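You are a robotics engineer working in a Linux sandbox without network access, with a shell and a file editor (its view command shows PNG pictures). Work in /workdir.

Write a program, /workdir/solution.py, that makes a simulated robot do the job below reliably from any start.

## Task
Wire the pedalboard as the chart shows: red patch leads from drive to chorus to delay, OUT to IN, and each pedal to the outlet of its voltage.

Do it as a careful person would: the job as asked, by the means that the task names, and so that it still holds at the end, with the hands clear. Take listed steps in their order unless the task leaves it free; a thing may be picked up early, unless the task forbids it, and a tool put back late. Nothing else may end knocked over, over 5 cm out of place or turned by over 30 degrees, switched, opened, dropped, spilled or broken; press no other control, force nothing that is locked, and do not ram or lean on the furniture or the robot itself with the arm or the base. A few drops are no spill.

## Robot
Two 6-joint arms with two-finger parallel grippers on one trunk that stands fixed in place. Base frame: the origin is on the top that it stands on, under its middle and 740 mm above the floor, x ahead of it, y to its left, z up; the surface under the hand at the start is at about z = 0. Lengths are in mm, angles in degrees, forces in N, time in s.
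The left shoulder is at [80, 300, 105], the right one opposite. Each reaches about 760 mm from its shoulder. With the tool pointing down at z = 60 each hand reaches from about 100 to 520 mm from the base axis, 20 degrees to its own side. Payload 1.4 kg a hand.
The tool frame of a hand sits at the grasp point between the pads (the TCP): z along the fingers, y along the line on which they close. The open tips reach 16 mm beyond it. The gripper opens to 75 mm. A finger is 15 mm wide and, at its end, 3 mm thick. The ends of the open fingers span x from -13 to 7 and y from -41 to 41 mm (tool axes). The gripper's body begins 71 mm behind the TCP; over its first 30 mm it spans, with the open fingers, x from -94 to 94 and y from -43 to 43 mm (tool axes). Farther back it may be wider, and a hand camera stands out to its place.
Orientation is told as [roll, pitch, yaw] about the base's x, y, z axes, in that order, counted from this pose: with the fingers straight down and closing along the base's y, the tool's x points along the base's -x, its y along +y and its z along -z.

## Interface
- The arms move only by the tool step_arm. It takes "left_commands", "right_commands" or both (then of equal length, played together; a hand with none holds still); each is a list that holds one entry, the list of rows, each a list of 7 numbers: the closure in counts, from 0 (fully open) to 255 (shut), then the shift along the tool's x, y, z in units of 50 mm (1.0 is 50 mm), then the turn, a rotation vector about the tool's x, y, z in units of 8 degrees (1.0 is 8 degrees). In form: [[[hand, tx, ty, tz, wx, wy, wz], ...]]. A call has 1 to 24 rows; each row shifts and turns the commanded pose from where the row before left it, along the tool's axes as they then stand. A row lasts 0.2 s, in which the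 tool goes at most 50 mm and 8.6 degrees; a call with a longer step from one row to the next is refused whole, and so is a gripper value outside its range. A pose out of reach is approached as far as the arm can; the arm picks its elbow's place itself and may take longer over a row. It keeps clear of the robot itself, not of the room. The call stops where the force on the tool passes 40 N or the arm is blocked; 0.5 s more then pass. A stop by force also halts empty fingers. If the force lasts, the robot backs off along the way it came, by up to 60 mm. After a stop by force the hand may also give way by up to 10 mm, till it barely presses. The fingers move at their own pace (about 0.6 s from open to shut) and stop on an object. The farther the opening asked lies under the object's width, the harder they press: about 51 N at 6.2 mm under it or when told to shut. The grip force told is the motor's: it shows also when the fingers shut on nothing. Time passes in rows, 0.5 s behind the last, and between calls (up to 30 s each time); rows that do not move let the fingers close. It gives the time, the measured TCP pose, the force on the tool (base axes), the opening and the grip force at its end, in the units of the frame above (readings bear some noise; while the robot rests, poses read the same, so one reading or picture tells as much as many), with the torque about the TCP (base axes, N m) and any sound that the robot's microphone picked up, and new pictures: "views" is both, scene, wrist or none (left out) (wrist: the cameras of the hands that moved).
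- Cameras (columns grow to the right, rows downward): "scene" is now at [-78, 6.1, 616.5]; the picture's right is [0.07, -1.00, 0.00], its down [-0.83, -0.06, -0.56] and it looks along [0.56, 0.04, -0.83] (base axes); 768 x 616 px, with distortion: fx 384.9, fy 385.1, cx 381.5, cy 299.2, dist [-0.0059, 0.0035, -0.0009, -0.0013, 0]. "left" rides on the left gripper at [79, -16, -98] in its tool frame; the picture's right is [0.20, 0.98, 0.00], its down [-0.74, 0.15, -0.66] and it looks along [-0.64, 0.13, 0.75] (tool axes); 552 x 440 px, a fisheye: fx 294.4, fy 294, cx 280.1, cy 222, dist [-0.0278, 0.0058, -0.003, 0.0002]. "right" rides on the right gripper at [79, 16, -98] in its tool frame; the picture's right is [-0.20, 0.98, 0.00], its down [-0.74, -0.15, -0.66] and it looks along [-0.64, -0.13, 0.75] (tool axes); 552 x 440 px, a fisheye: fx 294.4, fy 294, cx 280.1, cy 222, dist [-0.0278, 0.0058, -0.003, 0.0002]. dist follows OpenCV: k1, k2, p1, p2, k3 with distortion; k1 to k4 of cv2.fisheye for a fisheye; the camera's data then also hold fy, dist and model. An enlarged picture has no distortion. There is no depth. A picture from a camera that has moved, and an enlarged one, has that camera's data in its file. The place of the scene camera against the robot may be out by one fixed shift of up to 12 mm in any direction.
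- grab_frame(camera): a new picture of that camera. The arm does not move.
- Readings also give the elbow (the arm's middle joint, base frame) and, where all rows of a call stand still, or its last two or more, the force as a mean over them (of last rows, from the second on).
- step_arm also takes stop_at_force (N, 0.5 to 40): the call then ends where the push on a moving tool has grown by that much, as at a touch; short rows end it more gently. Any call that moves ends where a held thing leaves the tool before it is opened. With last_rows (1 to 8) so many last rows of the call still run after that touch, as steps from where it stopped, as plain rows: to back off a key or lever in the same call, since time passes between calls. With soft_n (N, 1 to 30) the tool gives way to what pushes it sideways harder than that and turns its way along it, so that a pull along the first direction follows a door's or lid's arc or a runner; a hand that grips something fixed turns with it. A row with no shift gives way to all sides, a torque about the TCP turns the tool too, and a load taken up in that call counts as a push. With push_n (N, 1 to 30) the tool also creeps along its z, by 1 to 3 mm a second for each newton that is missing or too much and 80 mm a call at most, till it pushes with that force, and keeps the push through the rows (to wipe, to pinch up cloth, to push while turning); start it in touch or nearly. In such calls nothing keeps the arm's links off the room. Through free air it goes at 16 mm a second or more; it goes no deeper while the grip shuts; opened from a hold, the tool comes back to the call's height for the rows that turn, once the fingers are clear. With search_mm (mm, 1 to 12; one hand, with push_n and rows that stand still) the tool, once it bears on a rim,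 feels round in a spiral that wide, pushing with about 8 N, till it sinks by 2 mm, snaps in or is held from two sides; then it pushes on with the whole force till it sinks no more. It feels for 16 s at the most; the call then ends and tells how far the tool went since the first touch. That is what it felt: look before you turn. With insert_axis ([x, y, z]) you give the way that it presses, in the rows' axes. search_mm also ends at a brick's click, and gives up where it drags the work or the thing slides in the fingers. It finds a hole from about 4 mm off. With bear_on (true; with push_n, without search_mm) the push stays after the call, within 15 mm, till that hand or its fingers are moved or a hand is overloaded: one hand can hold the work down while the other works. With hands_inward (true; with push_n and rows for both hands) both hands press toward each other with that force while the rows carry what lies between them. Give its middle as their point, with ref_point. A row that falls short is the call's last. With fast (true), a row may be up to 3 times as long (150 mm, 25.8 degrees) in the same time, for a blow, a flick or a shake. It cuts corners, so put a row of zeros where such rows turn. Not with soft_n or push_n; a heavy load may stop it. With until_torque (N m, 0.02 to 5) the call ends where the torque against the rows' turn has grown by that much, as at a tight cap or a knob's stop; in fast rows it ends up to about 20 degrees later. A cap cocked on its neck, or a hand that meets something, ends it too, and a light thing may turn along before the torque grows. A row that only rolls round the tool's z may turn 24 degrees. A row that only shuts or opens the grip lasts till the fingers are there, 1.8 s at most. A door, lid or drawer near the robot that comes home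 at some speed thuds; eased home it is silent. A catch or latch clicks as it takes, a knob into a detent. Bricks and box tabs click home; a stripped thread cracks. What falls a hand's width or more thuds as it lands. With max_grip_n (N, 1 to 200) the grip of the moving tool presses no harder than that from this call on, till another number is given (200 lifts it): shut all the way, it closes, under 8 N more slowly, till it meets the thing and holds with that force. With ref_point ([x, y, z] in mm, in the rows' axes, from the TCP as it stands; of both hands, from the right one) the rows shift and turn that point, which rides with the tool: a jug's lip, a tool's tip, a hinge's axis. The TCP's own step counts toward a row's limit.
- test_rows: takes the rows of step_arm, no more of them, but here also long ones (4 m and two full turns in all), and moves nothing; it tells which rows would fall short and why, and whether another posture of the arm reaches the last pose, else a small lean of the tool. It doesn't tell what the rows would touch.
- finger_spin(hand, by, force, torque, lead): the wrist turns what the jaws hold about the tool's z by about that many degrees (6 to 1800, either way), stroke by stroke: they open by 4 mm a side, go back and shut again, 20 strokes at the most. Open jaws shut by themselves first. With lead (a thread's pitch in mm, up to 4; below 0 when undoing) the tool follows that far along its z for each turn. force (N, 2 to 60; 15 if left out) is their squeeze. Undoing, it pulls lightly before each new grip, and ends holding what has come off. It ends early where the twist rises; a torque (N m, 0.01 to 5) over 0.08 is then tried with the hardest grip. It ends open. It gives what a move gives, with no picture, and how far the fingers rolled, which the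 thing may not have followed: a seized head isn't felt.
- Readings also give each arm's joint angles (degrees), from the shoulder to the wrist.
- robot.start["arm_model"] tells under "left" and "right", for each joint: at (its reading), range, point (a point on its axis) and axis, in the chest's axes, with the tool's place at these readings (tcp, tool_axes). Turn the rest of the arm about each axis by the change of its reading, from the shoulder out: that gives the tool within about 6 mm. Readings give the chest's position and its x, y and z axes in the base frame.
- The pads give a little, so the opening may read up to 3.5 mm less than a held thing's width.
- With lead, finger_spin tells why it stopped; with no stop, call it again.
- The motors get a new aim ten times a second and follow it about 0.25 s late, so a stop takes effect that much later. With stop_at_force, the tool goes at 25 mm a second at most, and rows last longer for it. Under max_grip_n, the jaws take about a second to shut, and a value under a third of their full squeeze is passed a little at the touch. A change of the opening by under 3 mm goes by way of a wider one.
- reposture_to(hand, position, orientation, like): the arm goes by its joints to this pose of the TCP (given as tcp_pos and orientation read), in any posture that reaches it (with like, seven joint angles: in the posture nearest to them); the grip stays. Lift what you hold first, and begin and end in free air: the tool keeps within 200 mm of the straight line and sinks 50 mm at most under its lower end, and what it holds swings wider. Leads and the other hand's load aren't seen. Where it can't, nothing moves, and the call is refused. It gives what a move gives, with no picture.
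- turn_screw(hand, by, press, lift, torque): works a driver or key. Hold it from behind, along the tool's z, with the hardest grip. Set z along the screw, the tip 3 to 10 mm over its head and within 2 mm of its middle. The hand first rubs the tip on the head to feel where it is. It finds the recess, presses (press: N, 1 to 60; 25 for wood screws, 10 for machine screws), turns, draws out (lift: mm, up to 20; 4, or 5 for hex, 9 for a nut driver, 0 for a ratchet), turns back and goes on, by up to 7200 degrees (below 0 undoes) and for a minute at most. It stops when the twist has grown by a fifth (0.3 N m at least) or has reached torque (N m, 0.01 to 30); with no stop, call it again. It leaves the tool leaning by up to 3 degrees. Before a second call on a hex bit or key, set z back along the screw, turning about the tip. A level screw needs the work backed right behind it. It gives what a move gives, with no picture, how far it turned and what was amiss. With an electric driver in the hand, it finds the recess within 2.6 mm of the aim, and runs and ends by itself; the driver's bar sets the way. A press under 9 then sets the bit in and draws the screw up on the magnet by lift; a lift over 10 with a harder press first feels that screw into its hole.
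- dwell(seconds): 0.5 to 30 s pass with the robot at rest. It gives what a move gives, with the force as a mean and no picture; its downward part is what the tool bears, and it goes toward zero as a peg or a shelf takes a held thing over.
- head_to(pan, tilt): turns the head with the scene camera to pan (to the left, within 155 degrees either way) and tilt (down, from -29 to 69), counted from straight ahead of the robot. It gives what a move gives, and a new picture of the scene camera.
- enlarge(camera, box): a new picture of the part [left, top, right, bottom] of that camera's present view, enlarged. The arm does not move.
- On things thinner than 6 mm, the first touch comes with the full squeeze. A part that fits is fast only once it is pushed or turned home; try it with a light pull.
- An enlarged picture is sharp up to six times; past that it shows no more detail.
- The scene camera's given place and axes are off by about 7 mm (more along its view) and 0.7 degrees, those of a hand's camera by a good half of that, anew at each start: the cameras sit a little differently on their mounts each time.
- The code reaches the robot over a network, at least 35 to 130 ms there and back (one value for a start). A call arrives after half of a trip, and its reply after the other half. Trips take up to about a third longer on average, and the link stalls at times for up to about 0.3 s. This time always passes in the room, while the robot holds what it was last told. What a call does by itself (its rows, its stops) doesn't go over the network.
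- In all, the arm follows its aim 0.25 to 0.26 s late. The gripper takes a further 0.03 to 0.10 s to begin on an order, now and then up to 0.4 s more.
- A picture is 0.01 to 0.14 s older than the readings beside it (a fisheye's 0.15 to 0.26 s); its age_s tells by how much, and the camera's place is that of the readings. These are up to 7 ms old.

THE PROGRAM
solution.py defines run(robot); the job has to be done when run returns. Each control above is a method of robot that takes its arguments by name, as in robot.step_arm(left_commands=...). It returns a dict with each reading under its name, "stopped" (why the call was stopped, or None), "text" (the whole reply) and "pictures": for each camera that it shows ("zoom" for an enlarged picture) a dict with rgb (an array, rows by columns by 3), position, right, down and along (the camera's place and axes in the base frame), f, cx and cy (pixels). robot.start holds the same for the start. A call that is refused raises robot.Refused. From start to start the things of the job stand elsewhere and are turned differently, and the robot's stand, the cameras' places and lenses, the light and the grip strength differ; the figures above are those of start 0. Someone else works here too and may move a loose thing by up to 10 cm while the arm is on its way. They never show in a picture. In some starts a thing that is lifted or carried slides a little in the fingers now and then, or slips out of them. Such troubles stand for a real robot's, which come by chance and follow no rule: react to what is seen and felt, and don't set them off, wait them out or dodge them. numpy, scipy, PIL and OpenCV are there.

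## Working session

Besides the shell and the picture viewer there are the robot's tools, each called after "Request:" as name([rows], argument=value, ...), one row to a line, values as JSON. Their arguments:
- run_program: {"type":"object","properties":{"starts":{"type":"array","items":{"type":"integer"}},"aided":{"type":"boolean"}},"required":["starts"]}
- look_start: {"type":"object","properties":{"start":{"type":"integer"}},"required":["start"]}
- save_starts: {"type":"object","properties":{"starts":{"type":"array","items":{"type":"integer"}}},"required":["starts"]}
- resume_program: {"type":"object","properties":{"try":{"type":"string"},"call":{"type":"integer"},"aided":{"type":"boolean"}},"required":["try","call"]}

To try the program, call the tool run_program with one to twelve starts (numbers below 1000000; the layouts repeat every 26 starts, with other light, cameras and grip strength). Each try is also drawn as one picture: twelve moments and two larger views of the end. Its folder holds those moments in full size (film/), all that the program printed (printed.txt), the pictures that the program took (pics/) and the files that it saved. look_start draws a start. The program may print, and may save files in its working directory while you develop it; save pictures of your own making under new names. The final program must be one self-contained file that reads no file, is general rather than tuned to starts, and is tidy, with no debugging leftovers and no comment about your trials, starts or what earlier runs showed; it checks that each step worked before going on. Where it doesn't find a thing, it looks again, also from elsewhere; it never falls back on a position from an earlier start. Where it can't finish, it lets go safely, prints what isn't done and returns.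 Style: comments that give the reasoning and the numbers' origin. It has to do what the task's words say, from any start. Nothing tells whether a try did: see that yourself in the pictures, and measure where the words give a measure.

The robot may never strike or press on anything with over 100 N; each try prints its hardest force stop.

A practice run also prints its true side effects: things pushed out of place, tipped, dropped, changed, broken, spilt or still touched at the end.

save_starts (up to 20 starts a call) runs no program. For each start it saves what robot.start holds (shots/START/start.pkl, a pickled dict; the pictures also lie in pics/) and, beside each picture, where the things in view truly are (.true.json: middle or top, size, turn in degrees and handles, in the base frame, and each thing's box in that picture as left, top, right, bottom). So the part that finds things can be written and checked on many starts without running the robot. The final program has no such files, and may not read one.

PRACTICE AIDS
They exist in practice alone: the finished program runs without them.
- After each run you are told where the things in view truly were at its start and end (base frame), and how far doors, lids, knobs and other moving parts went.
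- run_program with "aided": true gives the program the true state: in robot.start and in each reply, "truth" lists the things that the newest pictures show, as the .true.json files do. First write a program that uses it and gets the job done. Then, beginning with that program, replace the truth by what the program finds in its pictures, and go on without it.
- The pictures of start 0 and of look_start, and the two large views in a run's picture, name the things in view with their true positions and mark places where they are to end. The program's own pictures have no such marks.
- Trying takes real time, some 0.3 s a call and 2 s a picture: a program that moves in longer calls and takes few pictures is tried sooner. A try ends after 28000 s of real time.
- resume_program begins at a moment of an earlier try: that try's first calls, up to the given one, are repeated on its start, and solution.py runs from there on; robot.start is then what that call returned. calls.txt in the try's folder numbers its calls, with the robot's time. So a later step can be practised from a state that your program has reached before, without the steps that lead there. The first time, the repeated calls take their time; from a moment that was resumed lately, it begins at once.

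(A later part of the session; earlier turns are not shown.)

```bash
cd /workdir && cat src/10_view.py src/20_board.py src/30_arm.py
```

```text
import itertools

import cv2
import numpy as np
from scipy.optimize import least_squares
from scipy.spatial.transform import Rotation

X, Y, Z = np.eye(3)


def unit(v):
    return v / (np.linalg.norm(v, axis=-1, keepdims=True) + 1e-12)


def turn(rotvec_deg):
    return Rotation.from_rotvec(np.array(rotvec_deg, float), degrees=True).as_matrix()


def about(axis, degrees):
    return turn(np.multiply.outer(degrees, axis))


def turn_of(R):
    return Rotation.from_matrix(R).as_rotvec(degrees=True)


class Pose:
    """A rigid placement, or a stack of them: R holds the axes as columns, p the origin."""

    def __init__(self, R=np.eye(3), p=np.zeros(3)):
        self.R, self.p = np.array(R, float), np.array(p, float)

    def __matmul__(self, other):
        return Pose(self.R @ other.R, (self.R @ other.p[..., None])[..., 0] + self.p)

    def __call__(self, points):
        return np.asarray(points, float) @ self.R.T + self.p

    def inv(self):
        return Pose(self.R.T, -self.R.T @ self.p)

    def nudged(self, d):
        """Shifted by d[:3] mm and turned about its own origin by d[3:] degrees (outer axes)."""
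        return Pose(turn(d[3:]) @ self.R, self.p + d[:3])

    def shifted(self, d):
        return Pose(self.R, self.p + d)

    def minus(self, other):
        return np.r_[self.p - other.p, turn_of(self.R @ other.R.T)]


class View:
    """A picture with its lens, and the camera's pose: as told by the robot, and as believed."""

    def __init__(self, pic):
        self.rgb = np.asarray(pic["rgb"], np.float32)
        self.f, self.fy = pic["f"], pic.get("fy", pic["f"])
        self.cx, self.cy = pic["cx"], pic["cy"]
        self.dist, self.fisheye = pic.get("dist"), pic.get("model") == "fisheye"
        axes = np.array([pic["right"], pic["down"], pic["along"]]).T
        self.told = Pose(Rotation.from_matrix(axes).as_matrix(), pic["position"])
        self.pose = self.told

    def lens(self, c):
        """Pixels of points given in the camera's axes."""
        x, y, z, d = c[..., 0], c[..., 1], c[..., 2], self.dist
        if self.fisheye:
            r = np.hypot(x, y) + 1e-9
            t = np.arctan2(r, z)
            t2 = t * t
            k = t * (1 + t2 * (d[0] + t2 * (d[1] + t2 * (d[2] + t2 * d[3])))) / r
            x, y = x * k, y * k
        else:
            z = np.maximum(z, 1e-3)
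            x, y = x / z, y / z
            if d is not None:
                r2 = x * x + y * y
                k = 1 + r2 * (d[0] + r2 * (d[1] + r2 * d[4]))
                x, y = (x * k + 2 * d[2] * x * y + d[3] * (r2 + 2 * x * x),
                        y * k + 2 * d[3] * x * y + d[2] * (r2 + 2 * y * y))
        return np.stack([self.f * x + self.cx, self.fy * y + self.cy], -1)

    def pixels(self, points, pose=None):
        return self.lens((pose or self.pose).inv()(points))

    def inside(self, px, margin=0):
        h, w = self.rgb.shape[:2]
        u, v = px[..., 0], px[..., 1]
        ok = (u >= margin) & (u <= w - 1 - margin) & (v >= margin) & (v <= h - 1 - margin)
        if self.fisheye:                          # the corners beyond the image circle are black
            ok &= np.hypot(u - self.cx, v - self.cy) < 0.97 * self.f - margin
        return ok

    def sample(self, points, image=None):
        """The picture's values at a 2-D grid of points; NaN where it doesn't reach."""
        px = self.pixels(points).astype(np.float32)
        out = cv2.remap(self.rgb if image is None else image, px[..., 0], px[..., 1], cv2.INTER_LINEAR)
        out[~self.inside(px)] = np.nan
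        return out


def enlarged(robot, camera, view, centre, size):
    """A new, enlarged picture of the pixels around `centre` in a camera's view, with that view's pose."""
    full = np.array(view.rgb.shape[1::-1])
    size = np.minimum(size, full)
    corner = np.clip(centre - size / 2, 0, full - size)
    zoom = View(robot.enlarge(camera=camera, box=[int(v) for v in (*corner, *(corner + size))])["pictures"]["zoom"])
    zoom.pose = view.pose
    return zoom


def grid(centre, a, b, half_a, half_b, step):
    """Points of a flat patch: columns run along a, rows along b."""
    u = np.arange(-round(half_a / step), round(half_a / step) + 1) * step
    v = np.arange(-round(half_b / step), round(half_b / step) + 1) * step
    return np.asarray(centre, float) + u[None, :, None] * a + v[:, None, None] * b


def peak(score):
    """Highest value of a 2-D map, and its place (column, row) from the middle, between pixels."""
    r, c = np.unravel_index(np.argmax(score), score.shape)
    h, w = score.shape
    if not (0 < r < h - 1 and 0 < c < w - 1):
        return -1.0, np.zeros(2)

    def vertex(a, b, c_):
        return 0.5 * (a - c_) / min(a - 2 * b + c_, -1e-9)
    return score[r, c], np.array([c - (w - 1) / 2 + vertex(*score[r, c - 1:c + 2]),
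                                  r - (h - 1) / 2 + vertex(*score[r - 1:r + 2, c])])


# ---------------------------------------------------------------------------------------------
# The pedalboard. All work is planned in its frame: the origin is on the table under the middle
# of the boxes' front plane, x runs into the sockets, y to the left, z up. The sizes are the
# product's, measured in enlarged pictures against its overall length of 502 mm.
# ---------------------------------------------------------------------------------------------
DECK = 25.0                                       # top of the board under the boxes
BOARD = (-13, -253, 0), (140, 253, DECK + 3)      # its corners, with the cheeks at its ends
SOCKET_Z = 39.0
#         name      middle y  half width  depth  top   socket pitch
BOXES = {"drive": (187.0, 47.0, 114.0, 63.0, 30.0),
         "chorus": (69.0, 47.0, 114.0, 63.0, 30.0),
         "delay": (-49.0, 47.0, 114.0, 63.0, 30.0),
         "supply": (-177.0, 56.0, 80.0, 63.0, 36.0)}
PEDALS = ("drive", "chorus", "delay")
IN, POWER, OUT = 0, 1, 2                          # a pedal's sockets from left to right
SOCKETS = {(name, k): np.array([0.0, y + (1 - k) * pitch, SOCKET_Z])
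           for name, (y, _, _, _, pitch) in BOXES.items() for k in range(3)}
MOUTH = np.array([0.0, 0.2, 0.45])                # a socket's axis, against where its dark disc shows
STEP = 0.25                                       # mm per pixel of a rectified patch


def colour_maps(rgb):
    """How yellow, blue and green each pixel is (0 to 1), whatever the light's cast."""
    r, g, b = np.moveaxis(rgb + 4, -1, 0)
    top = rgb.max(-1)
    yellow = np.clip((0.34 - b / r) / 0.1, 0, 1) * (g > 0.5 * r) * (g < 1.1 * r) * (top > 50)
    blue = np.clip((b / r - 1.35) / 0.3, 0, 1) * (b > g) * (top > 50)
    green = np.clip((g / np.maximum(r, b) - 1.15) / 0.15, 0, 1) * (top > 40)
    return np.stack([yellow, blue, green]).astype(np.float32)


def colour_model():
    """Points on the pedals and just around them, the colour map (index) to read at each, and a
    weight: above zero where that colour should show, below zero where it should not."""
    model = []
    for kind, name in enumerate(PEDALS):
        y, half, depth, top, _ = BOXES[name]
        for dy in np.linspace(2 - half, half - 2, 9):
            for x, z, w in ((0, DECK + 2, 1), (0, DECK + 7, 1), (0, DECK - 2, -1), (0, DECK - 7, -1),
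                            (0, top - 17, 1), (22, top, 0.5), (depth - 5, top, 0.5), (depth + 5, top, -0.5)):
                model.append((x, y + dy, z, kind, w))
        for side in (-1, 1):
            for z in (DECK + 2, DECK + 5, DECK + 8):
                model += [(0, y + side * (half + dy), z, kind, -np.sign(dy)) for dy in (-6, -2, 2, 6)]
    model = np.array(model)
    return model[:, :3], model[:, 3].astype(int), model[:, 4] / model[:, 4].clip(0).sum()


def find_board(view):
    """The board's frame in the frame of the view's pose, to about 10 mm: the place on the table
    where a yellow, a blue and a green box stand side by side. None if there is none. The search
    ends with the arms' reach, short of where the chart shows the same three colours."""
    step, best = 4.0, (0.5, None)
    for yaw in range(-30, 31, 6):
        axes = turn(yaw * Z)
        plane = grid([420, 0, BOXES["drive"][3]], axes[:, 1], axes[:, 0], 640, 200, step)
        maps = colour_maps(np.nan_to_num(view.sample(plane)))
        fits = []
        for name, colour in zip(PEDALS, maps):    # a box of that colour, with less of it all round
            y, half, depth = np.array(BOXES[name][:3]) / step
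            inner = cv2.blur(colour, (int(2 * half), int(depth)))
            outer = cv2.blur(colour, (int(2 * half) + 10, int(depth) + 10))
            fits.append(np.roll(2 * inner - outer, (-round(depth / 2 - 4), -round(y)), (0, 1)).clip(0))
        score = np.prod(fits, 0) ** (1 / 3)
        at = np.unravel_index(score.argmax(), score.shape)
        if score[at] > best[0]:
            best = score[at], Pose(axes, plane[at] * [1, 1, 0])
    return best[1]


def coarse_register(view, sigma):
    """Move the camera's pose till the coloured boxes fall on their colours (a cross-entropy
    search). Returns the share of the model's points that then agree."""
    maps = np.stack([cv2.GaussianBlur(m, (0, 0), 1.2) for m in colour_maps(view.rgb)])
    points, kinds, weight = colour_model()
    rng, sigma = np.random.default_rng(0), np.array(sigma, float)
    mean, cov = np.zeros(6), np.diag(sigma ** 2)
    for _ in range(18):
        d = rng.multivariate_normal(mean, cov, 500)
        px = view.lens((points - (view.pose.p + d[:, None, :3])) @ (turn(d[:, 3:]) @ view.pose.R))
        ok = view.inside(px)
        u, v = np.moveaxis(np.rint(px * ok[..., None]).astype(int), -1, 0)
        agree = (maps[kinds, v, u] * ok) @ weight
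        best = d[np.argsort(0.004 * ((d / sigma) ** 2).sum(1) - agree)[:50]]
        mean, cov = best.mean(0), 1.3 * np.cov(best.T) + np.diag((0.02 * sigma) ** 2)
    view.pose = view.pose.nudged(mean)
    return agree.max()


def hole_template():
    """A socket as it looks from the front: a dark disc of about 6.5 mm in a bright face."""
    r = np.linalg.norm(grid(np.zeros(3), Y, Z, 6.5, 6.5, STEP), axis=-1)
    return cv2.GaussianBlur((r > 3.2).astype(np.float32), (0, 0), 0.4 / STEP)


class Mark:
    """A flat patch of the board with a known look, which a camera can find again."""

    def __init__(self, centre, a, b, look, socket=None):
        self.centre, self.a, self.b, self.look, self.socket = np.array(centre, float), a, b, look, socket

    def find(self, view, reach, image):
        """Where the patch shows in the picture (pixel), looking up to reach mm around."""
        h, w = self.look.shape
        patch = view.sample(grid(self.centre, self.a, self.b, (w // 2) * STEP + reach,
                                 (h // 2) * STEP + reach, STEP), image)
        if np.isnan(patch).mean() > 0.25:
            return None
        patch[np.isnan(patch)] = np.nanmedian(patch)
        value, shift = peak(cv2.matchTemplate(patch, self.look, cv2.TM_CCOEFF_NORMED))
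        if value < 0.8:
            return None
        return view.pixels(self.centre + STEP * (shift[0] * self.a + shift[1] * self.b))


HOLES = [Mark(p - 0.5 * X, Y, Z, hole_template(), key) for key, p in SOCKETS.items()]   # rims stand proud


def tones(view):
    """One grey picture for holes and one for print. Holes are dark in the strongest colour
    channel; the print is white or black, which stands out best in red on every box."""
    return np.ascontiguousarray(view.rgb.max(-1)), np.ascontiguousarray(view.rgb[..., 0])


def register(views, marks, sigma, reaches=(6, 2.5)):
    """Refine the common pose of pictures from one camera place by the marks that they show.
    The believed pose counts as a weak measurement. Returns the marks found, and their pixels."""
    start, found = views[0].pose, []
    images = [tones(v) for v in views]
    d = np.zeros(6)
    for reach in reaches:
        found = [(v, m, px) for v, (holes, ink) in zip(views, images) for m in marks
                 for px in [m.find(v, reach, holes if m.socket else ink)] if px is not None]
        if len(found) < 3:
            break

        def misses(d_):                           # in mm at the mark's distance
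            pose = start.nudged(d_)
            return np.array([(v.pixels(m.centre, pose) - px) * np.linalg.norm(m.centre - pose.p) / v.f
                             for v, m, px in found])
        for scale in (5, 1.5):                    # marks are good to about 0.2 mm
            d = least_squares(lambda d_: np.r_[misses(d_).ravel() / 0.2, d_ / sigma], d,
                              loss="cauchy", f_scale=scale).x
        found = [f for f, miss in zip(found, misses(d)) if np.linalg.norm(miss) < 0.9]
        for v in views:
            v.pose = start.nudged(d)
    return found


def print_marks(views):
    """The printed labels as the scene camera shows them now, to be found by the hand cameras.
    They stay in sight when the sockets are filled."""
    spots = []
    for (name, _), p in SOCKETS.items():
        spots.append(((0, p[1], SOCKET_Z + 17.5), Y, Z, 13, 5.5))
        spots.append(((11.0, p[1], BOXES[name][3]), Y, X, 13, 7))
    marks = []
    for centre, a, b, half_a, half_b in spots:
        for view in views:
            look = view.sample(grid(centre, a, b, half_a, half_b, STEP), tones(view)[1])
            if not np.isnan(look).any():
                marks.append(Mark(centre, a, b, cv2.GaussianBlur(look, (0, 0), 0.3 / STEP)))
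                break
    return marks


# ---------------------------------------------------------------------------------------------
# The arms
# ---------------------------------------------------------------------------------------------
JOINTS = [0, 1, 3, 4, 5, 6]                       # the third of the seven readings is no joint
UPRIGHT = np.array([0, 0, 0, 0, 90, 0.0])
DOWN = np.diag([-1.0, 1.0, -1.0])                 # the tool's axes at orientation [0, 0, 0]
OPEN = 75.0
STIFFNESS = np.array([80, 80, 80, 10, 10, 10.0])  # N m per radian: read torque against the joints' lag
# Balls round the fingers, the gripper and its camera (x, y, z in tool axes, radius). With the
# shapes in Arm.room they are fitted to what test_rows tells of the robot's body, to within 10 mm.
HULL = np.array([(0, 0, -31, 39), (-47, 0, -88, 65), (85, 0, -99, 22.0)])


class Setback(Exception):
    """A step didn't work. The hand lets go safely, and the job goes on from a fresh look."""


def tool_pose(p, yaw=0.0, pitch=0.0, roll=0.0):
    """The tool heading along yaw, its fingers pitched that way, and rolled about that heading."""
    return Pose(about(Z, yaw) @ about(X, roll) @ about(Y, -pitch) @ DOWN, p)


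class Chain:
    """An arm's kinematics from robot.start["arm_model"], in the base frame: a swing about the
    upright, three pitch joints, and a wrist whose last two axes meet."""

    def __init__(self, start, side):
        model, chest = start["arm_model"][side], np.array(start["chest position"])
        self.rest, self.limits = np.array(model["at"])[JOINTS], np.array(model["range"])[JOINTS]
        self.points, self.axes = np.array(model["point"])[JOINTS] + chest, unit(np.array(model["axis"])[JOINTS])
        self.tool = Pose(np.array(model["tool_axes"]).T, model["tcp"] + chest)
        # Stretched upright, the arm lies in one plane with all axes along the base's. That rids
        # the model of its rounding, so that the closed solution below is exact.
        tool, axes, points = self.frames(UPRIGHT)
        points[:, 1] = tool.p[1] = points[0, 1]
        self.rest, self.axes, self.points, self.tool = UPRIGHT, np.round(axes), points, Pose(np.round(tool.R), tool.p)
        wrist = np.r_[points[5, :2], points[4, 2]]
        self.wrist = self.tool.inv()(wrist)
        self.links = np.diff([*points[:4], wrist], axis=0) @ [1, 0, 1j]          # as complex numbers in that plane
        self.limits[2, 0] = np.angle(self.links[2] / self.links[1], deg=True) + 10      # never quite straight

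    def frames(self, q):
        """The tool's pose, and each joint's axis and a point on it."""
        R, t, axes, points = np.eye(3), np.zeros(3), [], []
        for axis, point, step in zip(self.axes, self.points, turn(self.axes * (q - self.rest)[:, None])):
            axes.append(R @ axis)
            points.append(R @ point + t)
            t, R = t + R @ (point - step @ point), R @ step
        return Pose(R, t) @ self.tool, np.array(axes), np.array(points)

    def pose(self, q):
        return self.frames(q)[0]

    def solve(self, goal):
        """Joint angles for a pose, or for a stack of poses. Too far off, the arm points that way."""
        foot, upper, fore, hand = self.links
        x, y, z = np.moveaxis(goal.R @ self.wrist + goal.p - self.points[0], -1, 0)
        swing = np.arctan2(y, x)
        R = about(Z, -np.degrees(swing)) @ goal.R @ self.tool.R.T
        pitch = np.arctan2(R[..., 0, 2], R[..., 2, 2]) % (2 * np.pi)
        span = np.hypot(x, y) + 1j * z - foot - hand * np.exp(-1j * pitch)
        bend = (abs(span) ** 2 - abs(upper) ** 2 - abs(fore) ** 2) / (2 * abs(upper * fore))
        elbow = np.arccos(np.clip(bend, -1, 1)) + np.angle(fore / upper)
        shoulder = np.angle((upper + fore * np.exp(-1j * elbow)) / span)
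        q = np.stack([swing, shoulder, elbow, pitch - shoulder - elbow, -np.arcsin(R[..., 1, 2].clip(-1, 1)),
                      np.arctan2(R[..., 1, 0], R[..., 1, 1])], -1)
        return UPRIGHT + np.degrees(q) * self.axes.sum(1)

    def slack(self, q):
        """Degrees left to the nearest joint limit."""
        return np.minimum(q - self.limits[:, 0], self.limits[:, 1] - q).min(-1)


class Arm:
    """One arm, moved in the board's frame.

    The readings are those of the motors, so the true pose is modelled as the read joints plus an
    offset each, on a base that stands a little off; every sight of the board refines both.
    Friction lets each joint rest up to `lag` degrees behind its command, so commands lead by
    that much in the direction of travel."""

    def __init__(self, robot, side):
        self.robot, self.side, self.base, self.other = robot, side, Pose(), None
        self.chain = Chain(robot.start, side)
        self.lag = np.array([0.35, 0.82, 0.87, 0.6, 0.58, 0.5])        # both refined by every free move
        self.bias = np.array([0, -0.25, -0.08, -0.1, 0, 0])
        self.errors = np.zeros(9)                 # six joint offsets, then the base's shift
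        self.sights = []
        self.opening, self.parked, self.adrift = OPEN, False, False
        self.take(robot.start)
        self.restart()
        self.lens = View(robot.start["pictures"][side])
        self.mount = self.read.inv() @ self.lens.told

    def restart(self):
        self.command, self.aim = self.read, self.q
        self.lead = self.load = self.trim = np.zeros(6)

    def take(self, reply):
        """Note a reply's readings. Joints come from the pose, which is told more finely."""
        get = lambda name: np.array(reply[f"{self.side}_{name}"], float)
        self.read = Pose(Rotation.from_euler("xyz", get("orientation"), degrees=True).as_matrix() @ DOWN,
                         get("tcp_pos"))
        self.q = self.chain.solve(self.read)
        self.gap, self.force = float(get("finger_gap")), self.base.R @ get("force")
        self.reply = reply

    def pose_at(self, q, errors=None):
        errors = self.errors if errors is None else errors
        return self.base @ self.chain.pose(q + errors[:6]).shifted(errors[6:])

    @property
    def pose(self):
        return self.pose_at(self.q)

    def joints_for(self, pose):
        """The readings at which the tool truly has this pose."""
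        return self.chain.solve((self.base.inv() @ pose).shifted(-self.errors[6:])) - self.errors[:6]

    def room(self, pose):
        """How far the hand is from the head's post, the shoulders and the plinth."""
        tool = self.base.inv() @ pose
        x, y, z = np.moveaxis(HULL[:, :3] @ np.swapaxes(tool.R, -1, -2) + tool.p[..., None, :], -1, 0)
        shoulder = np.hypot(np.hypot(x - 76, np.abs(y) - 300), np.maximum(z - 104, 0))
        return (np.min([np.hypot(x, y) - 21, shoulder - 56, np.maximum(x - 91, z - 62)], 0) - HULL[:, 3]).min(-1)

    def slack(self, pose):
        """Degrees left to the nearest joint limit; room to the robot's body counts in the same way."""
        return np.minimum(self.chain.slack(self.joints_for(pose)), self.room(pose) / 2 + 6)

    def clears(self, tools):
        """Does the robot find no fault with going through these poses, from above the first?"""
        goals = [self.command] + [self.chain.pose(self.joints_for(tool)) for tool in (tools[0].shifted(50 * Z), *tools)]
        steps = [a.inv() @ b for a, b in zip(goals, goals[1:])]
        rows = [[0, *map(float, step.p / 50), *map(float, turn_of(step.R) / 8)] for step in steps]
        text = self.robot.test_rows(**{self.side + "_commands": [rows]})["text"]
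        if "fall short" in text: print("   test", text)
        return "robot's body" not in text

    def learn(self, camera):
        """Refit the errors to all true camera poses seen so far (each good to 1 mm, 0.4 degrees)."""
        self.sights.append((self.q, self.base.inv() @ camera))
        self.refit()

    def refit(self):
        prior = np.array([1, 1, 1, 2, 2, 3, 12, 12, 3.0])

        def misses(errors):
            return np.concatenate([(self.pose_at(q, errors) @ self.mount).minus(self.base @ seen)
                                   / [1, 1, 1, 0.4, 0.4, 0.4] for q, seen in self.sights] + [errors / prior])
        self.errors = least_squares(misses, self.errors, loss="soft_l1", max_nfev=8).x

    def rows_to(self, goal):
        """Rows that take the command to a base-frame pose, within a row's 50 mm and 8.6 degrees."""
        step = self.command.inv() @ goal
        spin = turn_of(step.R)
        n = int(max(1, np.ceil(np.linalg.norm(step.p) / 49), np.ceil(np.linalg.norm(spin) / 8.5)))
        self.command = goal
        return [[self.closure(), *(turn(spin * k / n).T @ step.p / n / 50), *(spin / n / 8)] for k in range(n)]

    def closure(self):
        return round(255 * (1 - self.opening / OPEN))

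    def still(self, n):
        return [[self.closure(), 0, 0, 0, 0, 0, 0]] * n

    def play(self, rows, **options):
        """Run rows, 24 to a call. Returns why the arm stopped early, or None."""
        self.heard = ""
        for k in range(0, len(rows), 24):
            part = [[float(x) for x in row] for row in rows[k:k + 24]]
            reply = self.robot.step_arm(**{self.side + "_commands": [part]}, **options)
            self.take(reply)
            self.heard += str(reply.get("heard", ""))
            if reply["stopped"]:
                for arm in (self, self.other):    # a stop leaves both commands about where the arms are
                    arm.take(reply)
                    arm.restart()
                self.adrift = True
                return reply["stopped"]
            if "out of reach" in reply["text"]:
                print("   short:", [l for l in reply["text"].split("\n") if "out of reach" in l])
                self.reset_command()
                return "out of reach"
        return None

    def reset_command(self):
        """Rows add up, so a stop or a row that fell short leaves the command off by an unknown
        amount, which grows with the way travelled. Set it anew, to where the arm is."""
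        position, orientation, joints = (self.reply[f"{self.side}_{name}"]
                                         for name in ("tcp_pos", "orientation", "joint angles"))
        self.restart()
        try:
            self.take(self.robot.reposture_to(hand=self.side, position=position, orientation=orientation, like=joints))
            self.adrift = False
        except self.robot.Refused as e:
            print("   refused", e)
            self.adrift = True

    def give(self, q, force, point):
        """How far (degrees) the soft joints give when the tool pushes with `force` at `point`."""
        pose, axes, points = self.chain.frames(q)
        return np.degrees(np.cross(axes, pose(point) - points) @ (self.base.R.T @ force) / 1000 / STIFFNESS)

    def rows_through(self, *goals, speed=35.0, push=None):
        """Rows through poses in straight lines, at `speed` mm a row.
        push: a force and its point (tool axes) that the tool is to exert at the end."""
        path = [self.aim]
        if np.linalg.norm(goals[-1].p - self.pose_at(self.aim).p) > 50:
            self.trim = np.zeros(6)
        least = min(14, self.room(self.pose_at(self.aim)), self.room(goals[-1])) - 1

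        def kept_off(pose):                       # the way bends round the robot's body, which is behind it
            return next((p for p in (pose.shifted(d * X) for d in range(0, 150, 3)) if self.room(p) > least), pose)

        for goal in map(kept_off, goals):
            q0, p0 = path[-1], self.pose_at(path[-1]).p
            q1 = self.joints_for(goal)
            if self.chain.slack(q1) < 0:
                raise Setback(f"the {self.side} arm can't reach")
            n = int(max(1, np.ceil(np.linalg.norm(goal.p - p0) / speed), np.ceil(np.abs(q1 - q0).max() / 7)))
            for t in np.arange(1, n + 1) / n:     # turning as the joints would keeps within their limits
                blend = q0 + t * (q1 - q0)
                q = self.joints_for(kept_off(Pose(self.pose_at(blend).R, p0 + t * (goal.p - p0))))
                path.append(blend if self.chain.slack(q) < 1 else q)
        load = np.zeros(6) if push is None else self.give(path[-1], *push)
        path += [path[-1]] * int(np.abs(load - self.load).max() / 4 + 2 - len(path))
        rows = []
        for before, q, part in zip(path, path[1:], np.linspace(self.load, load, len(path))[1:]):
            self.lead = np.where(np.abs(q - before) > 0.04, np.sign(q - before), self.lead)
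            command = np.clip(q + part + self.lead * self.lag + self.bias + self.trim, *(self.chain.limits + [0.7, -0.7]).T)
            rows += self.rows_to(self.chain.pose(command))
        self.aim, self.load, self.parked = path[-1], load, False
        return rows

    def move(self, *goals, speed=35.0, rest=1, free=True):
        """Go through poses and rest for some rows. Where a free move ends tells of the friction."""
        first = self.q
        stopped = self.play(self.rows_through(*goals, speed=speed) + self.still(rest))
        if free and rest and not stopped:
            miss = ((self.aim - first) * self.lead > 0.5) * np.clip(self.aim - self.q, -0.3, 0.3)
            self.lag += 0.15 * miss * self.lead
            self.bias += 0.25 * miss
        return stopped

    def creep(self, goal, speed=12.0):
        """A short move that starts from where the joints have really come to rest. The friction is
        the same a few millimetres on, so this ends much nearer its goal than a long move does."""
        lag = self.chain.solve(self.command) - self.q - self.load
        self.aim, self.trim = self.q, np.clip(lag - self.lead * self.lag - self.bias, -1.5, 1.5)
        return self.move(goal, speed=speed, free=False)

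    def grip(self, opening, **options):
        self.opening = opening
        return self.play(self.still(2), **options)

    def park(self):
        """Up and back over the arm's own base, where it hides nothing from the scene camera."""
        if not self.parked:
            out = 1 if self.side == "left" else -1
            self.move(self.base @ tool_pose([310, 330 * out, 260], 7 * out, 35), speed=48, rest=0)
            self.parked = True
        if self.adrift:
            self.reset_command()

    def view(self):
        """The hand camera's picture, with the pose that the arm's model gives it."""
        view = View(self.robot.grab_frame(camera=self.side)["pictures"][self.side])
        view.pose = self.pose @ self.mount
        return view

    def zoom(self, points):
        """An enlarged picture of these points, with the pose that the arm's model gives it."""
        self.lens.pose = self.pose @ self.mount
        px = self.lens.pixels(points)
        return enlarged(self.robot, self.side, self.lens, (px.min(0) + px.max(0)) / 2, max(110, np.ptp(px, axis=0).max() + 50))
```

```bash
cd /workdir && cat src/40_plug.py src/50_table.py
```

```text
# ---------------------------------------------------------------------------------------------
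# Plugs as the hand cameras see them. A plug's pose has its origin at the tip, and x pointing
# the way it goes in. Sizes in mm, measured in enlarged pictures.
# ---------------------------------------------------------------------------------------------
class Kind:
    def __init__(self, name, pin, pin_radius, body, radius, boot_radii, cable_radius, cable, home, grips, forces):
        self.name, self.pin, self.body, self.radius, self.cable_radius = name, pin, body, radius, cable_radius
        self.back, self.length = pin + body, pin + body + 10.0
        self.home = home                          # how deep its tip goes into a socket
        self.grips, self.forces = grips, forces
        self.cable = cable                        # its length between the boots
        # radius against distance from the tip: chamfered pin, body, rubber boot
        self.profile = np.array([(0, pin_radius - 1.3), (1.8, pin_radius), (pin, pin_radius), (pin + 0.2, radius),
                                 (self.back - 0.3, radius), (self.back, boot_radii[0]),
                                 (self.length, boot_radii[1]), (self.length + 0.1, cable_radius)])

    def radius_at(self, s):
        return np.interp(s, *self.profile.T, left=0)


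PATCH = Kind("patch", 30.0, 3.1, 34.0, 6.85, (4.1, 3.15), 2.3, 268.0, 30.0, (56, 60, 54), (12, 14, 16))
BARREL = Kind("power", 10.0, 2.7, 26.0, 5.4, (3.3, 2.4), 1.7, 520.0, 10.0, (37, 39, 35), (10, 12, 14))
CORNER = np.array([6.0, 0.0, 16.0])               # between the fingertips' corners on the camera's side (tool axes)


def plug_pose(tip, yaw):
    return Pose(about(Z, yaw), tip)


def heading(v):
    return np.degrees(np.arctan2(v[1], v[0]))


def outline(kind, eye):
    """The plug's edges as seen from `eye` (in the plug's axes): points, tangents, and weights."""
    u = unit(eye * [0, 1, 1])
    v = np.cross(X, u)
    ring = lambda a: np.cos(a) * u + np.sin(a) * v
    edges = []
    for (s0, r0), (s1, r1) in zip(kind.profile, kind.profile[1:]):
        for s in np.arange(s0 + 0.8, s1, 2.0):    # the flanks
            r = r0 + (r1 - r0) * (s - s0) / (s1 - s0)
            for side in (-1, 1):
                edges.append((*(r * ring(side * np.arccos(r / (eye @ u))) - s * X), *X, 0.6))
    behind = eye[0] < -kind.length
    for k, arc, weight in ((1, 0, 1.2), (3, 0, 1.0), (4, np.pi, 1.0), (5, 0, 0.7), (6, 0, 0.5)):
        s, r = kind.profile[k]                    # the rims: of each the half that shows as an edge
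        for a in arc + (0 if behind else np.pi) + np.linspace(-1.3, 1.3, 13):
            edges.append((*(r * ring(a) - s * X), *ring(a + np.pi / 2), weight))
    edges = np.array(edges)
    ray = edges[:, None, :3] + unit(eye - edges[:, :3])[:, None] * np.arange(0.5, 40, 0.5)[:, None]
    shows = (np.linalg.norm(ray[..., 1:], axis=-1) > kind.radius_at(-ray[..., 0]) - 0.15).all(1)
    return edges[shows, :3], edges[shows, 3:6], edges[shows, 6]


def behind_fingers(points, eye, gap):
    """Which points (tool axes) the fingers hide: each is a wedge that widens away from its tip."""
    ray = points[:, None] + unit(eye - points)[:, None] * np.arange(1, 70, 1.0)[:, None]
    x, y, up = ray[..., 0], np.abs(ray[..., 1]) - gap / 2, CORNER[2] - ray[..., 2]
    return ((up > 0) & (y > 0) & (y < 3 + 0.4 * up) & (x < CORNER[0] + 0.3 * up) & (x > -1 - 0.75 * up)).any(1)


def edge_maps(rgb, px_per_mm):
    """Strength of edges in eight directions, from 0 to 1; brightness and its changes count little."""
    image = cv2.GaussianBlur(np.log(rgb + 12), (0, 0), max(0.8, 0.12 * px_per_mm))
    gx, gy = (cv2.Sobel(image, cv2.CV_32F, *d) * px_per_mm / 8 for d in ((1, 0), (0, 1)))
    xx, yy, xy = (gx * gx).mean(-1), (gy * gy).mean(-1), (gx * gy).mean(-1)
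    maps = []
    for a in np.arange(8) * np.pi / 8:
        c, s = np.cos(a), np.sin(a)
        across = np.sqrt(np.maximum(xx * c * c + 2 * xy * c * s + yy * s * s, 0))
        along = np.sqrt(np.maximum(xx * s * s - 2 * xy * c * s + yy * c * c, 0))
        g = np.maximum(across - along, 0)
        maps.append(g / (g + 0.3))
    return np.array(maps, np.float32)


def fit_plug(view, kind, guess, sigma, tool, gap):
    """The plug's pose that lays its outline on the picture's edges, searched around a guess.
    sigma: the guess's spread along the plug's x, y, z (mm) and in rise and heading (degrees).
    Returns the pose and the mean edge strength along the outline."""
    px_per_mm = view.f / np.linalg.norm(guess.p - view.pose.p)
    sharp = edge_maps(view.rgb, px_per_mm)
    widened = {mm: np.array([cv2.GaussianBlur(cv2.dilate(m, np.ones((2 * round(mm * px_per_mm / 2) + 1,) * 2)),
                                              (0, 0), mm * px_per_mm / 2) for m in sharp]) for mm in (2.4, 1.0, 0.4)}
    pivot = -(kind.pin + kind.body / 2) * X
    rng, sigma = np.random.default_rng(0), np.array(sigma, float)

    def placed(d):
        R = turn(np.c_[np.zeros(len(d)), -d[:, 3], d[:, 4]])
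        return guess.R @ R, guess(pivot + d[:, :3] - R @ pivot)

    def search(mean, cov, maps, count, rounds):
        R, p = placed(mean[None])
        pose = Pose(R[0], p[0])
        points, tangents, weight = outline(kind, pose.inv()(view.pose.p))
        weight = weight * ~behind_fingers((tool.inv() @ pose)(points), tool.inv()(view.pose.p), gap)
        way = view.pixels(pose(points + 0.1 * tangents)) - view.pixels(pose(points))
        bins = np.rint(np.arctan2(way[:, 0], -way[:, 1]) / (np.pi / 8)).astype(int) % 8
        for _ in range(rounds):
            d = rng.multivariate_normal(mean, cov, count)
            R, p = placed(d)
            px = view.pixels(points @ R.transpose(0, 2, 1) + p[:, None])
            ok = view.inside(px)
            u, v = np.moveaxis(np.rint(px * ok[..., None]).astype(int), -1, 0)
            strength = (maps[bins, v, u] * ok) @ weight / max(weight.sum(), 1)
            score = strength - 0.004 * ((d / sigma) ** 2).sum(1)
            order = np.argsort(-score)[:25]
            mean, cov = d[order].mean(0), 1.5 * np.cov(d[order].T) + np.diag((0.015 * sigma) ** 2)
        return score[order[0]], strength[order[0]], mean, cov

    results = []
    for slide in (0, -1, 1, -2, 2):               # rims can be taken for one another, so start at several places
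        mean, cov = slide * 0.8 * sigma * [1, 0, 0, 0, 0], np.diag((sigma * [0.5, 1, 1, 1, 1]) ** 2)
        for maps, count, rounds in ((widened[2.4], 700, 2 * (sigma[1] > 2)), (widened[1.0], 700, 3), (widened[0.4], 300, 3), (sharp, 200, 5)):
            if rounds:
                score, strength, mean, cov = search(mean, cov, maps, count, rounds)
        results.append((score, strength, mean))
    _, strength, mean = max(results, key=lambda r: r[0])
    R, p = placed(mean[None])
    return Pose(R[0], p[0]), strength


def fingertip_shift(view, gap):
    """How far the fingertips show from where they should be, in a picture whose pose is in tool
    axes; their known distance gives the depth. None if they aren't seen against a plain ground."""
    tips = []
    for side in (-1, 1):
        centre = CORNER + side * (gap / 2 + 1.5) * Y      # a tip is 3 mm thick
        out = unit(np.cross(Y, centre - view.pose.p))
        points = grid(centre, Y, out * np.sign(out[2]), 11, 11, 0.1)
        image = np.nan_to_num(view.sample(points).max(-1))
        dark = image < (np.percentile(image[:30], 5) + np.median(image[-80:])) / 2
        labels = cv2.connectedComponents(dark.astype(np.uint8))[1]
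        if not dark[0].any():
            return None
        rows, cols = np.nonzero(labels == np.bincount(labels[0][dark[0]]).argmax())
        end = cols[(rows > rows.max() - 12) & (rows < rows.max() - 4)]
        if rows.max() > len(image) - 5 or not len(end) or np.ptp(end) > 45:
            return None
        tips.append(points[rows.max(), 0] + 0.1 * end.mean() * Y)
    span = tips[1] - tips[0]
    shift = view.pose.p + (np.mean(tips, 0) - view.pose.p) * (gap + 3) / np.linalg.norm(span) - CORNER
    return shift if np.hypot(span[0], span[2]) < 2 and np.linalg.norm(shift) < 14 else None




# ---------------------------------------------------------------------------------------------
# The table from above: where plugs lie, and which cable joins which
# ---------------------------------------------------------------------------------------------
TABLE = grid([-30, -60, 4.0], Y, X, 500, 310, 1.0)        # all that the arms reach, at a cable's top
LINK = 5.0                                        # mm between the points of a traced cable


def turn_between(a, b):
    return np.abs((a - b + 180) % 360 - 180)


def apart(points, others):
    """Each point's distance to the nearest of the others."""
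    return np.linalg.norm(points[:, None] - others, axis=-1).min(1)


def ramp(value, none, full):
    return np.clip((value - none) / (full - none), 0, 1)


def disc(size):
    return cv2.getStructuringElement(cv2.MORPH_ELLIPSE, (size, size))


def cells(points):
    """Row and column of points in a map of TABLE."""
    at = np.rint(np.asarray(points)[..., :2] - TABLE[0, 0, :2]).astype(int)
    return at[..., 0].clip(0, TABLE.shape[0] - 1), at[..., 1].clip(0, TABLE.shape[1] - 1)


def way_of(yaw):
    a = np.radians(yaw)
    return np.stack([np.cos(a), np.sin(a)], -1)


class Lying:
    """A plug on the table, or a stack of them: the middle of its body, its heading, and how well it matched."""

    def __init__(self, kind, middle, yaw, score=1.0):
        self.kind, self.middle, self.yaw, self.score = kind, np.array(middle, float)[..., :2], yaw, score

    def at(self, s):
        """The point of its axis that lies s mm behind the tip."""
        return self.middle + (self.kind.pin + self.kind.body / 2 - np.asarray(s))[..., None] * way_of(self.yaw)

    @property
    def pose(self):
        return plug_pose(self.at(0) @ [X, Y] + self.kind.radius * Z, self.yaw)


# What a plug looks like from above. Each test names a map, a range behind the tip, some distances
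# from the axis (mm), whether the map is high (1) or low (0) there, and how much of the match is
# lost where the worse and the better side fail it. A power plug is known by its outline if it lies
# alone, or by its bright pin, which shows unless it points away from the camera.
BLACK_BODY = [("solid", (12, 34), (0, 2, 3.8), 1, 1, 0), ("solid", (12, 16), (3.5,), 1, 0.5, 0),
              ("solid", (30, 34), (3.5,), 1, 0.4, 0), ("black", (38, 54), (0,), 1, 0.6, 0),
              ("hidden", (12, 34), (0,), 0, 1, 0)]
LOOKS = {
    BARREL: [BLACK_BODY + [("solid", (-8, 2), (0, 3), 0, 0.7, 0), ("solid", (-2, 4), (5.5,), 0, 0.3, 0.3),
                           ("solid", (12, 34), (9,), 0, 0.3, 0.4), ("solid", (41, 51), (6,), 0, 0.3, 0.3)],
             BLACK_BODY + [("metal", (3, 7), (0,), 1, 0.7, 0), ("solid", (1, 7), (0,), 0, 0.6, 0),
                           ("metal", (1, 7), (7,), 0, 0.1, 0.6), ("solid", (12, 34), (8,), 0, 0.04, 0.2),
                           ("solid", (39, 49), (5.5,), 0, 0.04, 0.1), ("solid", (1, 7), (5,), 0, 0.04, 0.1)]],
    PATCH: [[("red", (66, 84), (0, 1.5), 1, 0.6, 0), ("red", (66, 72), (2.7,), 1, 0.4, 0),
             ("red", (66, 80), (6.5,), 0, 0.15, 0.3), ("red", (4, 60), (0, 3), 0, 1, 0), ("solid", (34, 60), (0, 3), 0, 0.6, 0),
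             ("hidden", (20, 60), (0,), 0, 0.6, 0), ("edge", (32, 62), (7,), 1, 0.3, 0.4),
             ("edge", (2, 28), (3.1,), 1, 0.3, 0.4)]]}


class Overhead:
    """Maps of the table's plane, put together from pictures; the earlier ones are the sharper."""

    def __init__(self, views):
        rgb = np.zeros(TABLE.shape, np.float32)
        for view in views[::-1]:
            part = view.sample(TABLE)
            rgb = np.where(np.isnan(part), rgb, part)
        self.rgb = rgb = rgb + 3
        # The bare table is what has the prevailing hue. All else is judged against its local colour.
        tint = np.log(cv2.blur(rgb, (3, 3)) / np.median(rgb[rgb[..., 0] > 3][::7], 0))
        bare = ((np.ptp(tint, axis=-1) < 0.3) & (np.abs(tint[..., 0]) < 0.6)).astype(np.float32)
        table = ((cv2.blur(rgb * bare[..., None], (61, 61)) + 0.01 * rgb[bare > 0][::7].mean(0))
                 / (cv2.blur(bare, (61, 61))[..., None] + 0.01))
        ratio, hue = rgb / table, np.array([2, 0, -1], np.float32)
        warmth = (rgb @ hue) / (table @ hue)      # about 0.15 on black, grey highlights included, and 0.6 in shadows
        self.maps = {"black": ramp(warmth, 0.62, 0.42),
                     "solid": cv2.morphologyEx(ramp(warmth, 0.5, 0.32), cv2.MORPH_CLOSE, disc(3)),
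                     "metal": cv2.dilate(ramp(ratio[..., 2], 0.6, 0.95) * ramp(ratio[..., 2] / ratio[..., 0], 1.05, 1.3), disc(3)),
                     "red": ramp(ratio[..., 0] / ratio[..., 1], 1.45, 1.95) * (ratio[..., 0] > 0.25),
                     "hidden": cv2.dilate(cv2.erode(1 - bare, disc(39)), disc(55)) * (1 - bare)}    # board, robot, unseen
        self.eye = views[0].pose.p
        corners = self.shows_at(np.array(list(itertools.product(*np.transpose(BOARD)))))
        self.board = cv2.fillConvexPoly(0 * bare, cv2.convexHull(np.stack(cells(corners)[::-1], -1)), 1) > 0
        self.maps["hidden"][self.board] = 1
        shade = cv2.GaussianBlur(np.log(rgb.mean(-1)), (0, 0), 0.6)
        self.slope = np.dstack(np.gradient(shade))

    def shows_at(self, points):
        """Where points above the table show in the maps."""
        return self.eye + (points - self.eye) * (self.eye[2] - TABLE[0, 0, 2]) / (self.eye[2] - points[..., 2:])

    def match(self, kind, middles, yaws):
        """How well plugs with these middles and headings agree with the maps, from 0 to 1."""
        ahead, aside = way_of(yaws)[:, None], way_of(yaws + 90)[:, None]

        def passes(name, span, offsets, high, worse, better):
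            s, t = (a.reshape(-1, 1) for a in np.meshgrid(np.arange(span[0], span[1] + 1, 2.0), offsets))
            axis = middles[:, None] + (kind.pin + kind.body / 2 - s) * ahead
            at = cells([axis + t * aside, axis - t * aside])
            if name == "edge":
                value = np.abs((self.slope[at] * aside).sum(-1))
                value = np.minimum((value / (value + 0.04)).mean(-1) / 0.75, 1)
            else:
                value = self.maps[name][at].mean(-1)
            return 1 - np.array([better, worse]) @ np.sort(np.abs(high - value), 0)
        return np.max([np.prod([passes(*test) for test in look], 0) for look in LOOKS[kind]], 0)

    def plugs(self, kind, least=0.5):
        """All that looks like a plug of this kind."""
        free = self.maps["hidden"] == 0
        if kind is BARREL:                        # its body is thicker than a cable
            seeds = (cv2.erode(self.maps["solid"], disc(7)) > 0.5) & free
        else:                                     # its boot is red, 22 mm behind the body's middle
            seeds = (cv2.erode(self.maps["red"], disc(3)) > 0.5) & free
        seeds = TABLE[::2, ::2, :2][seeds[::2, ::2]]
        if not len(seeds):
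            return []
        yaws = np.tile(np.arange(-180, 180, 8.0), len(seeds))
        middles = np.repeat(seeds, 45, 0) + (kind is PATCH) * 22 * way_of(yaws)
        scores = np.concatenate([self.match(kind, middles[k:k + 20000], yaws[k:k + 20000])
                                 for k in range(0, len(yaws), 20000)])
        rng, found = np.random.default_rng(0), []
        while scores.max() > least - 0.25 and len(found) < 14:
            best = np.r_[middles[scores.argmax()], yaws[scores.argmax()]]
            scores[np.linalg.norm(middles - best[:2], axis=1) < 9] = 0
            for spread in (1.0, 0.6, 0.4):
                tries = best + spread * rng.normal(0, [2, 2, 4], (300, 3))
                fit = self.match(kind, tries[:, :2], tries[:, 2])
                best = tries[np.argsort(-fit)[:12]].mean(0)
            lean = (self.shows_at(np.r_[best[:2], kind.radius]) - best)[:2]       # its axis is above a cable's top
            found.append(Lying(kind, best[:2] - lean, best[2], fit.max()))
        return [plug for plug in found if plug.score > least]

    def traces(self, kind, start, ends):
        """Follow the cable from one plug's boot by a beam search. For each of the other plugs: the
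        cost of the best smooth line of a cable's length that ends there, and that line. Last comes
        the best line with no set end, as far as the cable shows."""
        cable = np.minimum(cv2.GaussianBlur(self.maps["red" if kind is PATCH else "black"], (0, 0), 1.0) / 0.85, 1)
        missing = np.where(self.maps["hidden"] > 0, 0.45 - 0.2 * cable, 1 - cable)
        bends = np.array([-24, -17, -11, -6, -2.5, 0, 2.5, 6, 11, 17, 24])
        offsets = np.repeat(np.arange(-2, 3.0), 5)[:, None] * way_of(start.yaw + 90)
        at, yaw = start.at(kind.length) + offsets, start.yaw + 180 + np.tile(np.arange(-10, 11.0, 5), 5)
        bend, cost, history = np.zeros(25), np.zeros(25), [(at, np.zeros(25, int))]

        def line_to(index, steps):
            line = []
            for points, parents in history[steps::-1]:
                line.append(points[index])
                index = parents[index]
            return np.array(line[::-1])

        results = [(np.inf, None)] * len(ends)
        for n in range(1, int(1.15 * kind.cable / LINK)):
            parent, change = np.repeat(np.arange(len(at)), len(bends)), np.tile(bends, len(at))
            yaw = yaw[parent] + change
            stride = LINK * way_of(yaw)
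            at = at[parent] + stride
            cost = (cost[parent] + (missing[cells(at)] + missing[cells(at - stride / 2)]) / 2
                    + (change / 40) ** 2 + ((change - bend[parent]) / 40) ** 2)
            order = np.argsort(cost)
            state = np.rint(np.c_[at / 2, yaw % 360 / 8][order]) @ [1e6, 1e3, 1]
            keep = order[np.sort(np.unique(state, return_index=True)[1])[:700]]
            at, yaw, bend, cost = at[keep], yaw[keep], change[keep], cost[keep]
            history.append((at, parent[keep]))
            short = abs(n * LINK / kind.cable - 1)
            for k, end in enumerate(ends if short < 0.2 else []):
                total = (cost + (np.linalg.norm(at - end.at(kind.length), axis=1) / 4) ** 2
                         + (turn_between(yaw, end.yaw) / 25) ** 2 + (short / 0.06) ** 2)
                if total.min() < results[k][0]:
                    results[k] = total.min(), line_to(total.argmin(), n)
        line = line_to(0, int(0.95 * kind.cable / LINK))
        shown = np.cumsum(0.2 - missing[cells(line)])
        return results + [(np.inf, line[:shown.argmax() + 1])]


class End:
    """One plug of a lead: in a socket, or else where it was last seen lying."""

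    def __init__(self, kind):
        self.kind, self.mate, self.socket, self.seen, self.cable = kind, None, None, None, None
        self.places, self.stirred = [], False     # where it lay or should have got to; has it been touched since?
        self.home = False                         # is it known to sit all the way in its socket?
        self.tried = []                           # the moves made with it so far

    def unplug(self):
        self.places, self.stirred = [Lying(self.kind, SOCKETS[self.socket] - 70 * X, 0.0)], True
        self.socket, self.home = None, False


def distinct(plugs):
    """The best first; of two that share a body or a boot, only the better."""
    kept = []
    for plug in sorted(plugs, key=lambda p: -p.score):
        own = plug.at(np.linspace(plug.kind.pin + 6, plug.kind.length, 9))
        if all(np.sort(apart(own, p.at(np.arange(0, p.kind.length + 20, 2.0))))[2] > 5.5 for p in kept):
            kept.append(plug)
    return kept


def identify(overhead, ends, plugged, closer=()):
    """Tell which of the plugs in sight is which end, by the cables that join them and by where
    the ends were before. `plugged` maps the ends that are in sockets to how they show from above.
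    closer: maps from the hand cameras, which may show more plugs."""
    kind, free = ends[0].kind, [end for end in ends if end not in plugged]
    found = [p for p in distinct([p for maps in (overhead, *closer) for p in maps.plugs(kind)])
             if all(np.linalg.norm(p.middle - q.middle) > 14 or turn_between(p.yaw, q.yaw) > 20
                    for q in plugged.values())][:len(free) + 2]
    anchors = [end.mate for end in free if end.mate in plugged]
    n, starts = len(found), found + [plugged[end] for end in anchors]
    traces = [overhead.traces(kind, start, starts) for start in starts]
    untraced = 14.0                               # clear traces cost 2 to 6; a hidden cable tells nothing
    joined = np.array([[t[0] for t in row[:-1]] for row in traces]).reshape(len(starts), len(starts))
    joined = np.pad(np.minimum(np.minimum(joined, joined.T), untraced), (0, 1), constant_values=untraced)
    for i, j in np.ndindex(n, n):                 # at a pinch, the two plugs of a lead lie close
        joined[i, j] += min(np.linalg.norm(found[i].middle - found[j].middle) / 30, 3.5)
    # Try every way to share out the plugs; -1 stands for an end that isn't in sight.
    ways = np.array([way for way in itertools.product(range(-1, n), repeat=len(free))
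                     if len(set(way) - {-1}) == len(way) - way.count(-1)])
    cost = np.zeros(len(ways))
    for k, end in enumerate(free):
        own = [20 * max(0.88 - p.score, 0) for p in found]
        for i, p in enumerate(found if end.places else []):
            moved = min(np.linalg.norm(p.middle - q.middle) + turn_between(p.yaw, q.yaw) / 4 for q in end.places)
            own[i] += min(moved / 5, 1.5 if end.stirred else 4) + moved / 70
        cost += np.array(own + [9.0])[ways[:, k]]
        if end.mate in plugged:
            cost += joined[ways[:, k], n + anchors.index(end.mate)]
        else:
            cost += joined[ways[:, k], ways[:, free.index(end.mate)]] / 2
    index = dict(zip(free, ways[cost.argmin()]))
    index.update({end: n + k for k, end in enumerate(anchors)})
    for end, i in index.items():
        j = index[end.mate]
        end.seen, end.cable = starts[i] if i >= 0 else None, None
        if i >= 0:
            end.places, end.stirred = [end.seen], False
            options = [(untraced, traces[i][-1][1], 1)] + [(*traces[i][j], 1), (*traces[j][i], -1)] * int(j >= 0)
            _, line, way = min(options, key=lambda option: option[0])
            end.cable = line[::way]
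```

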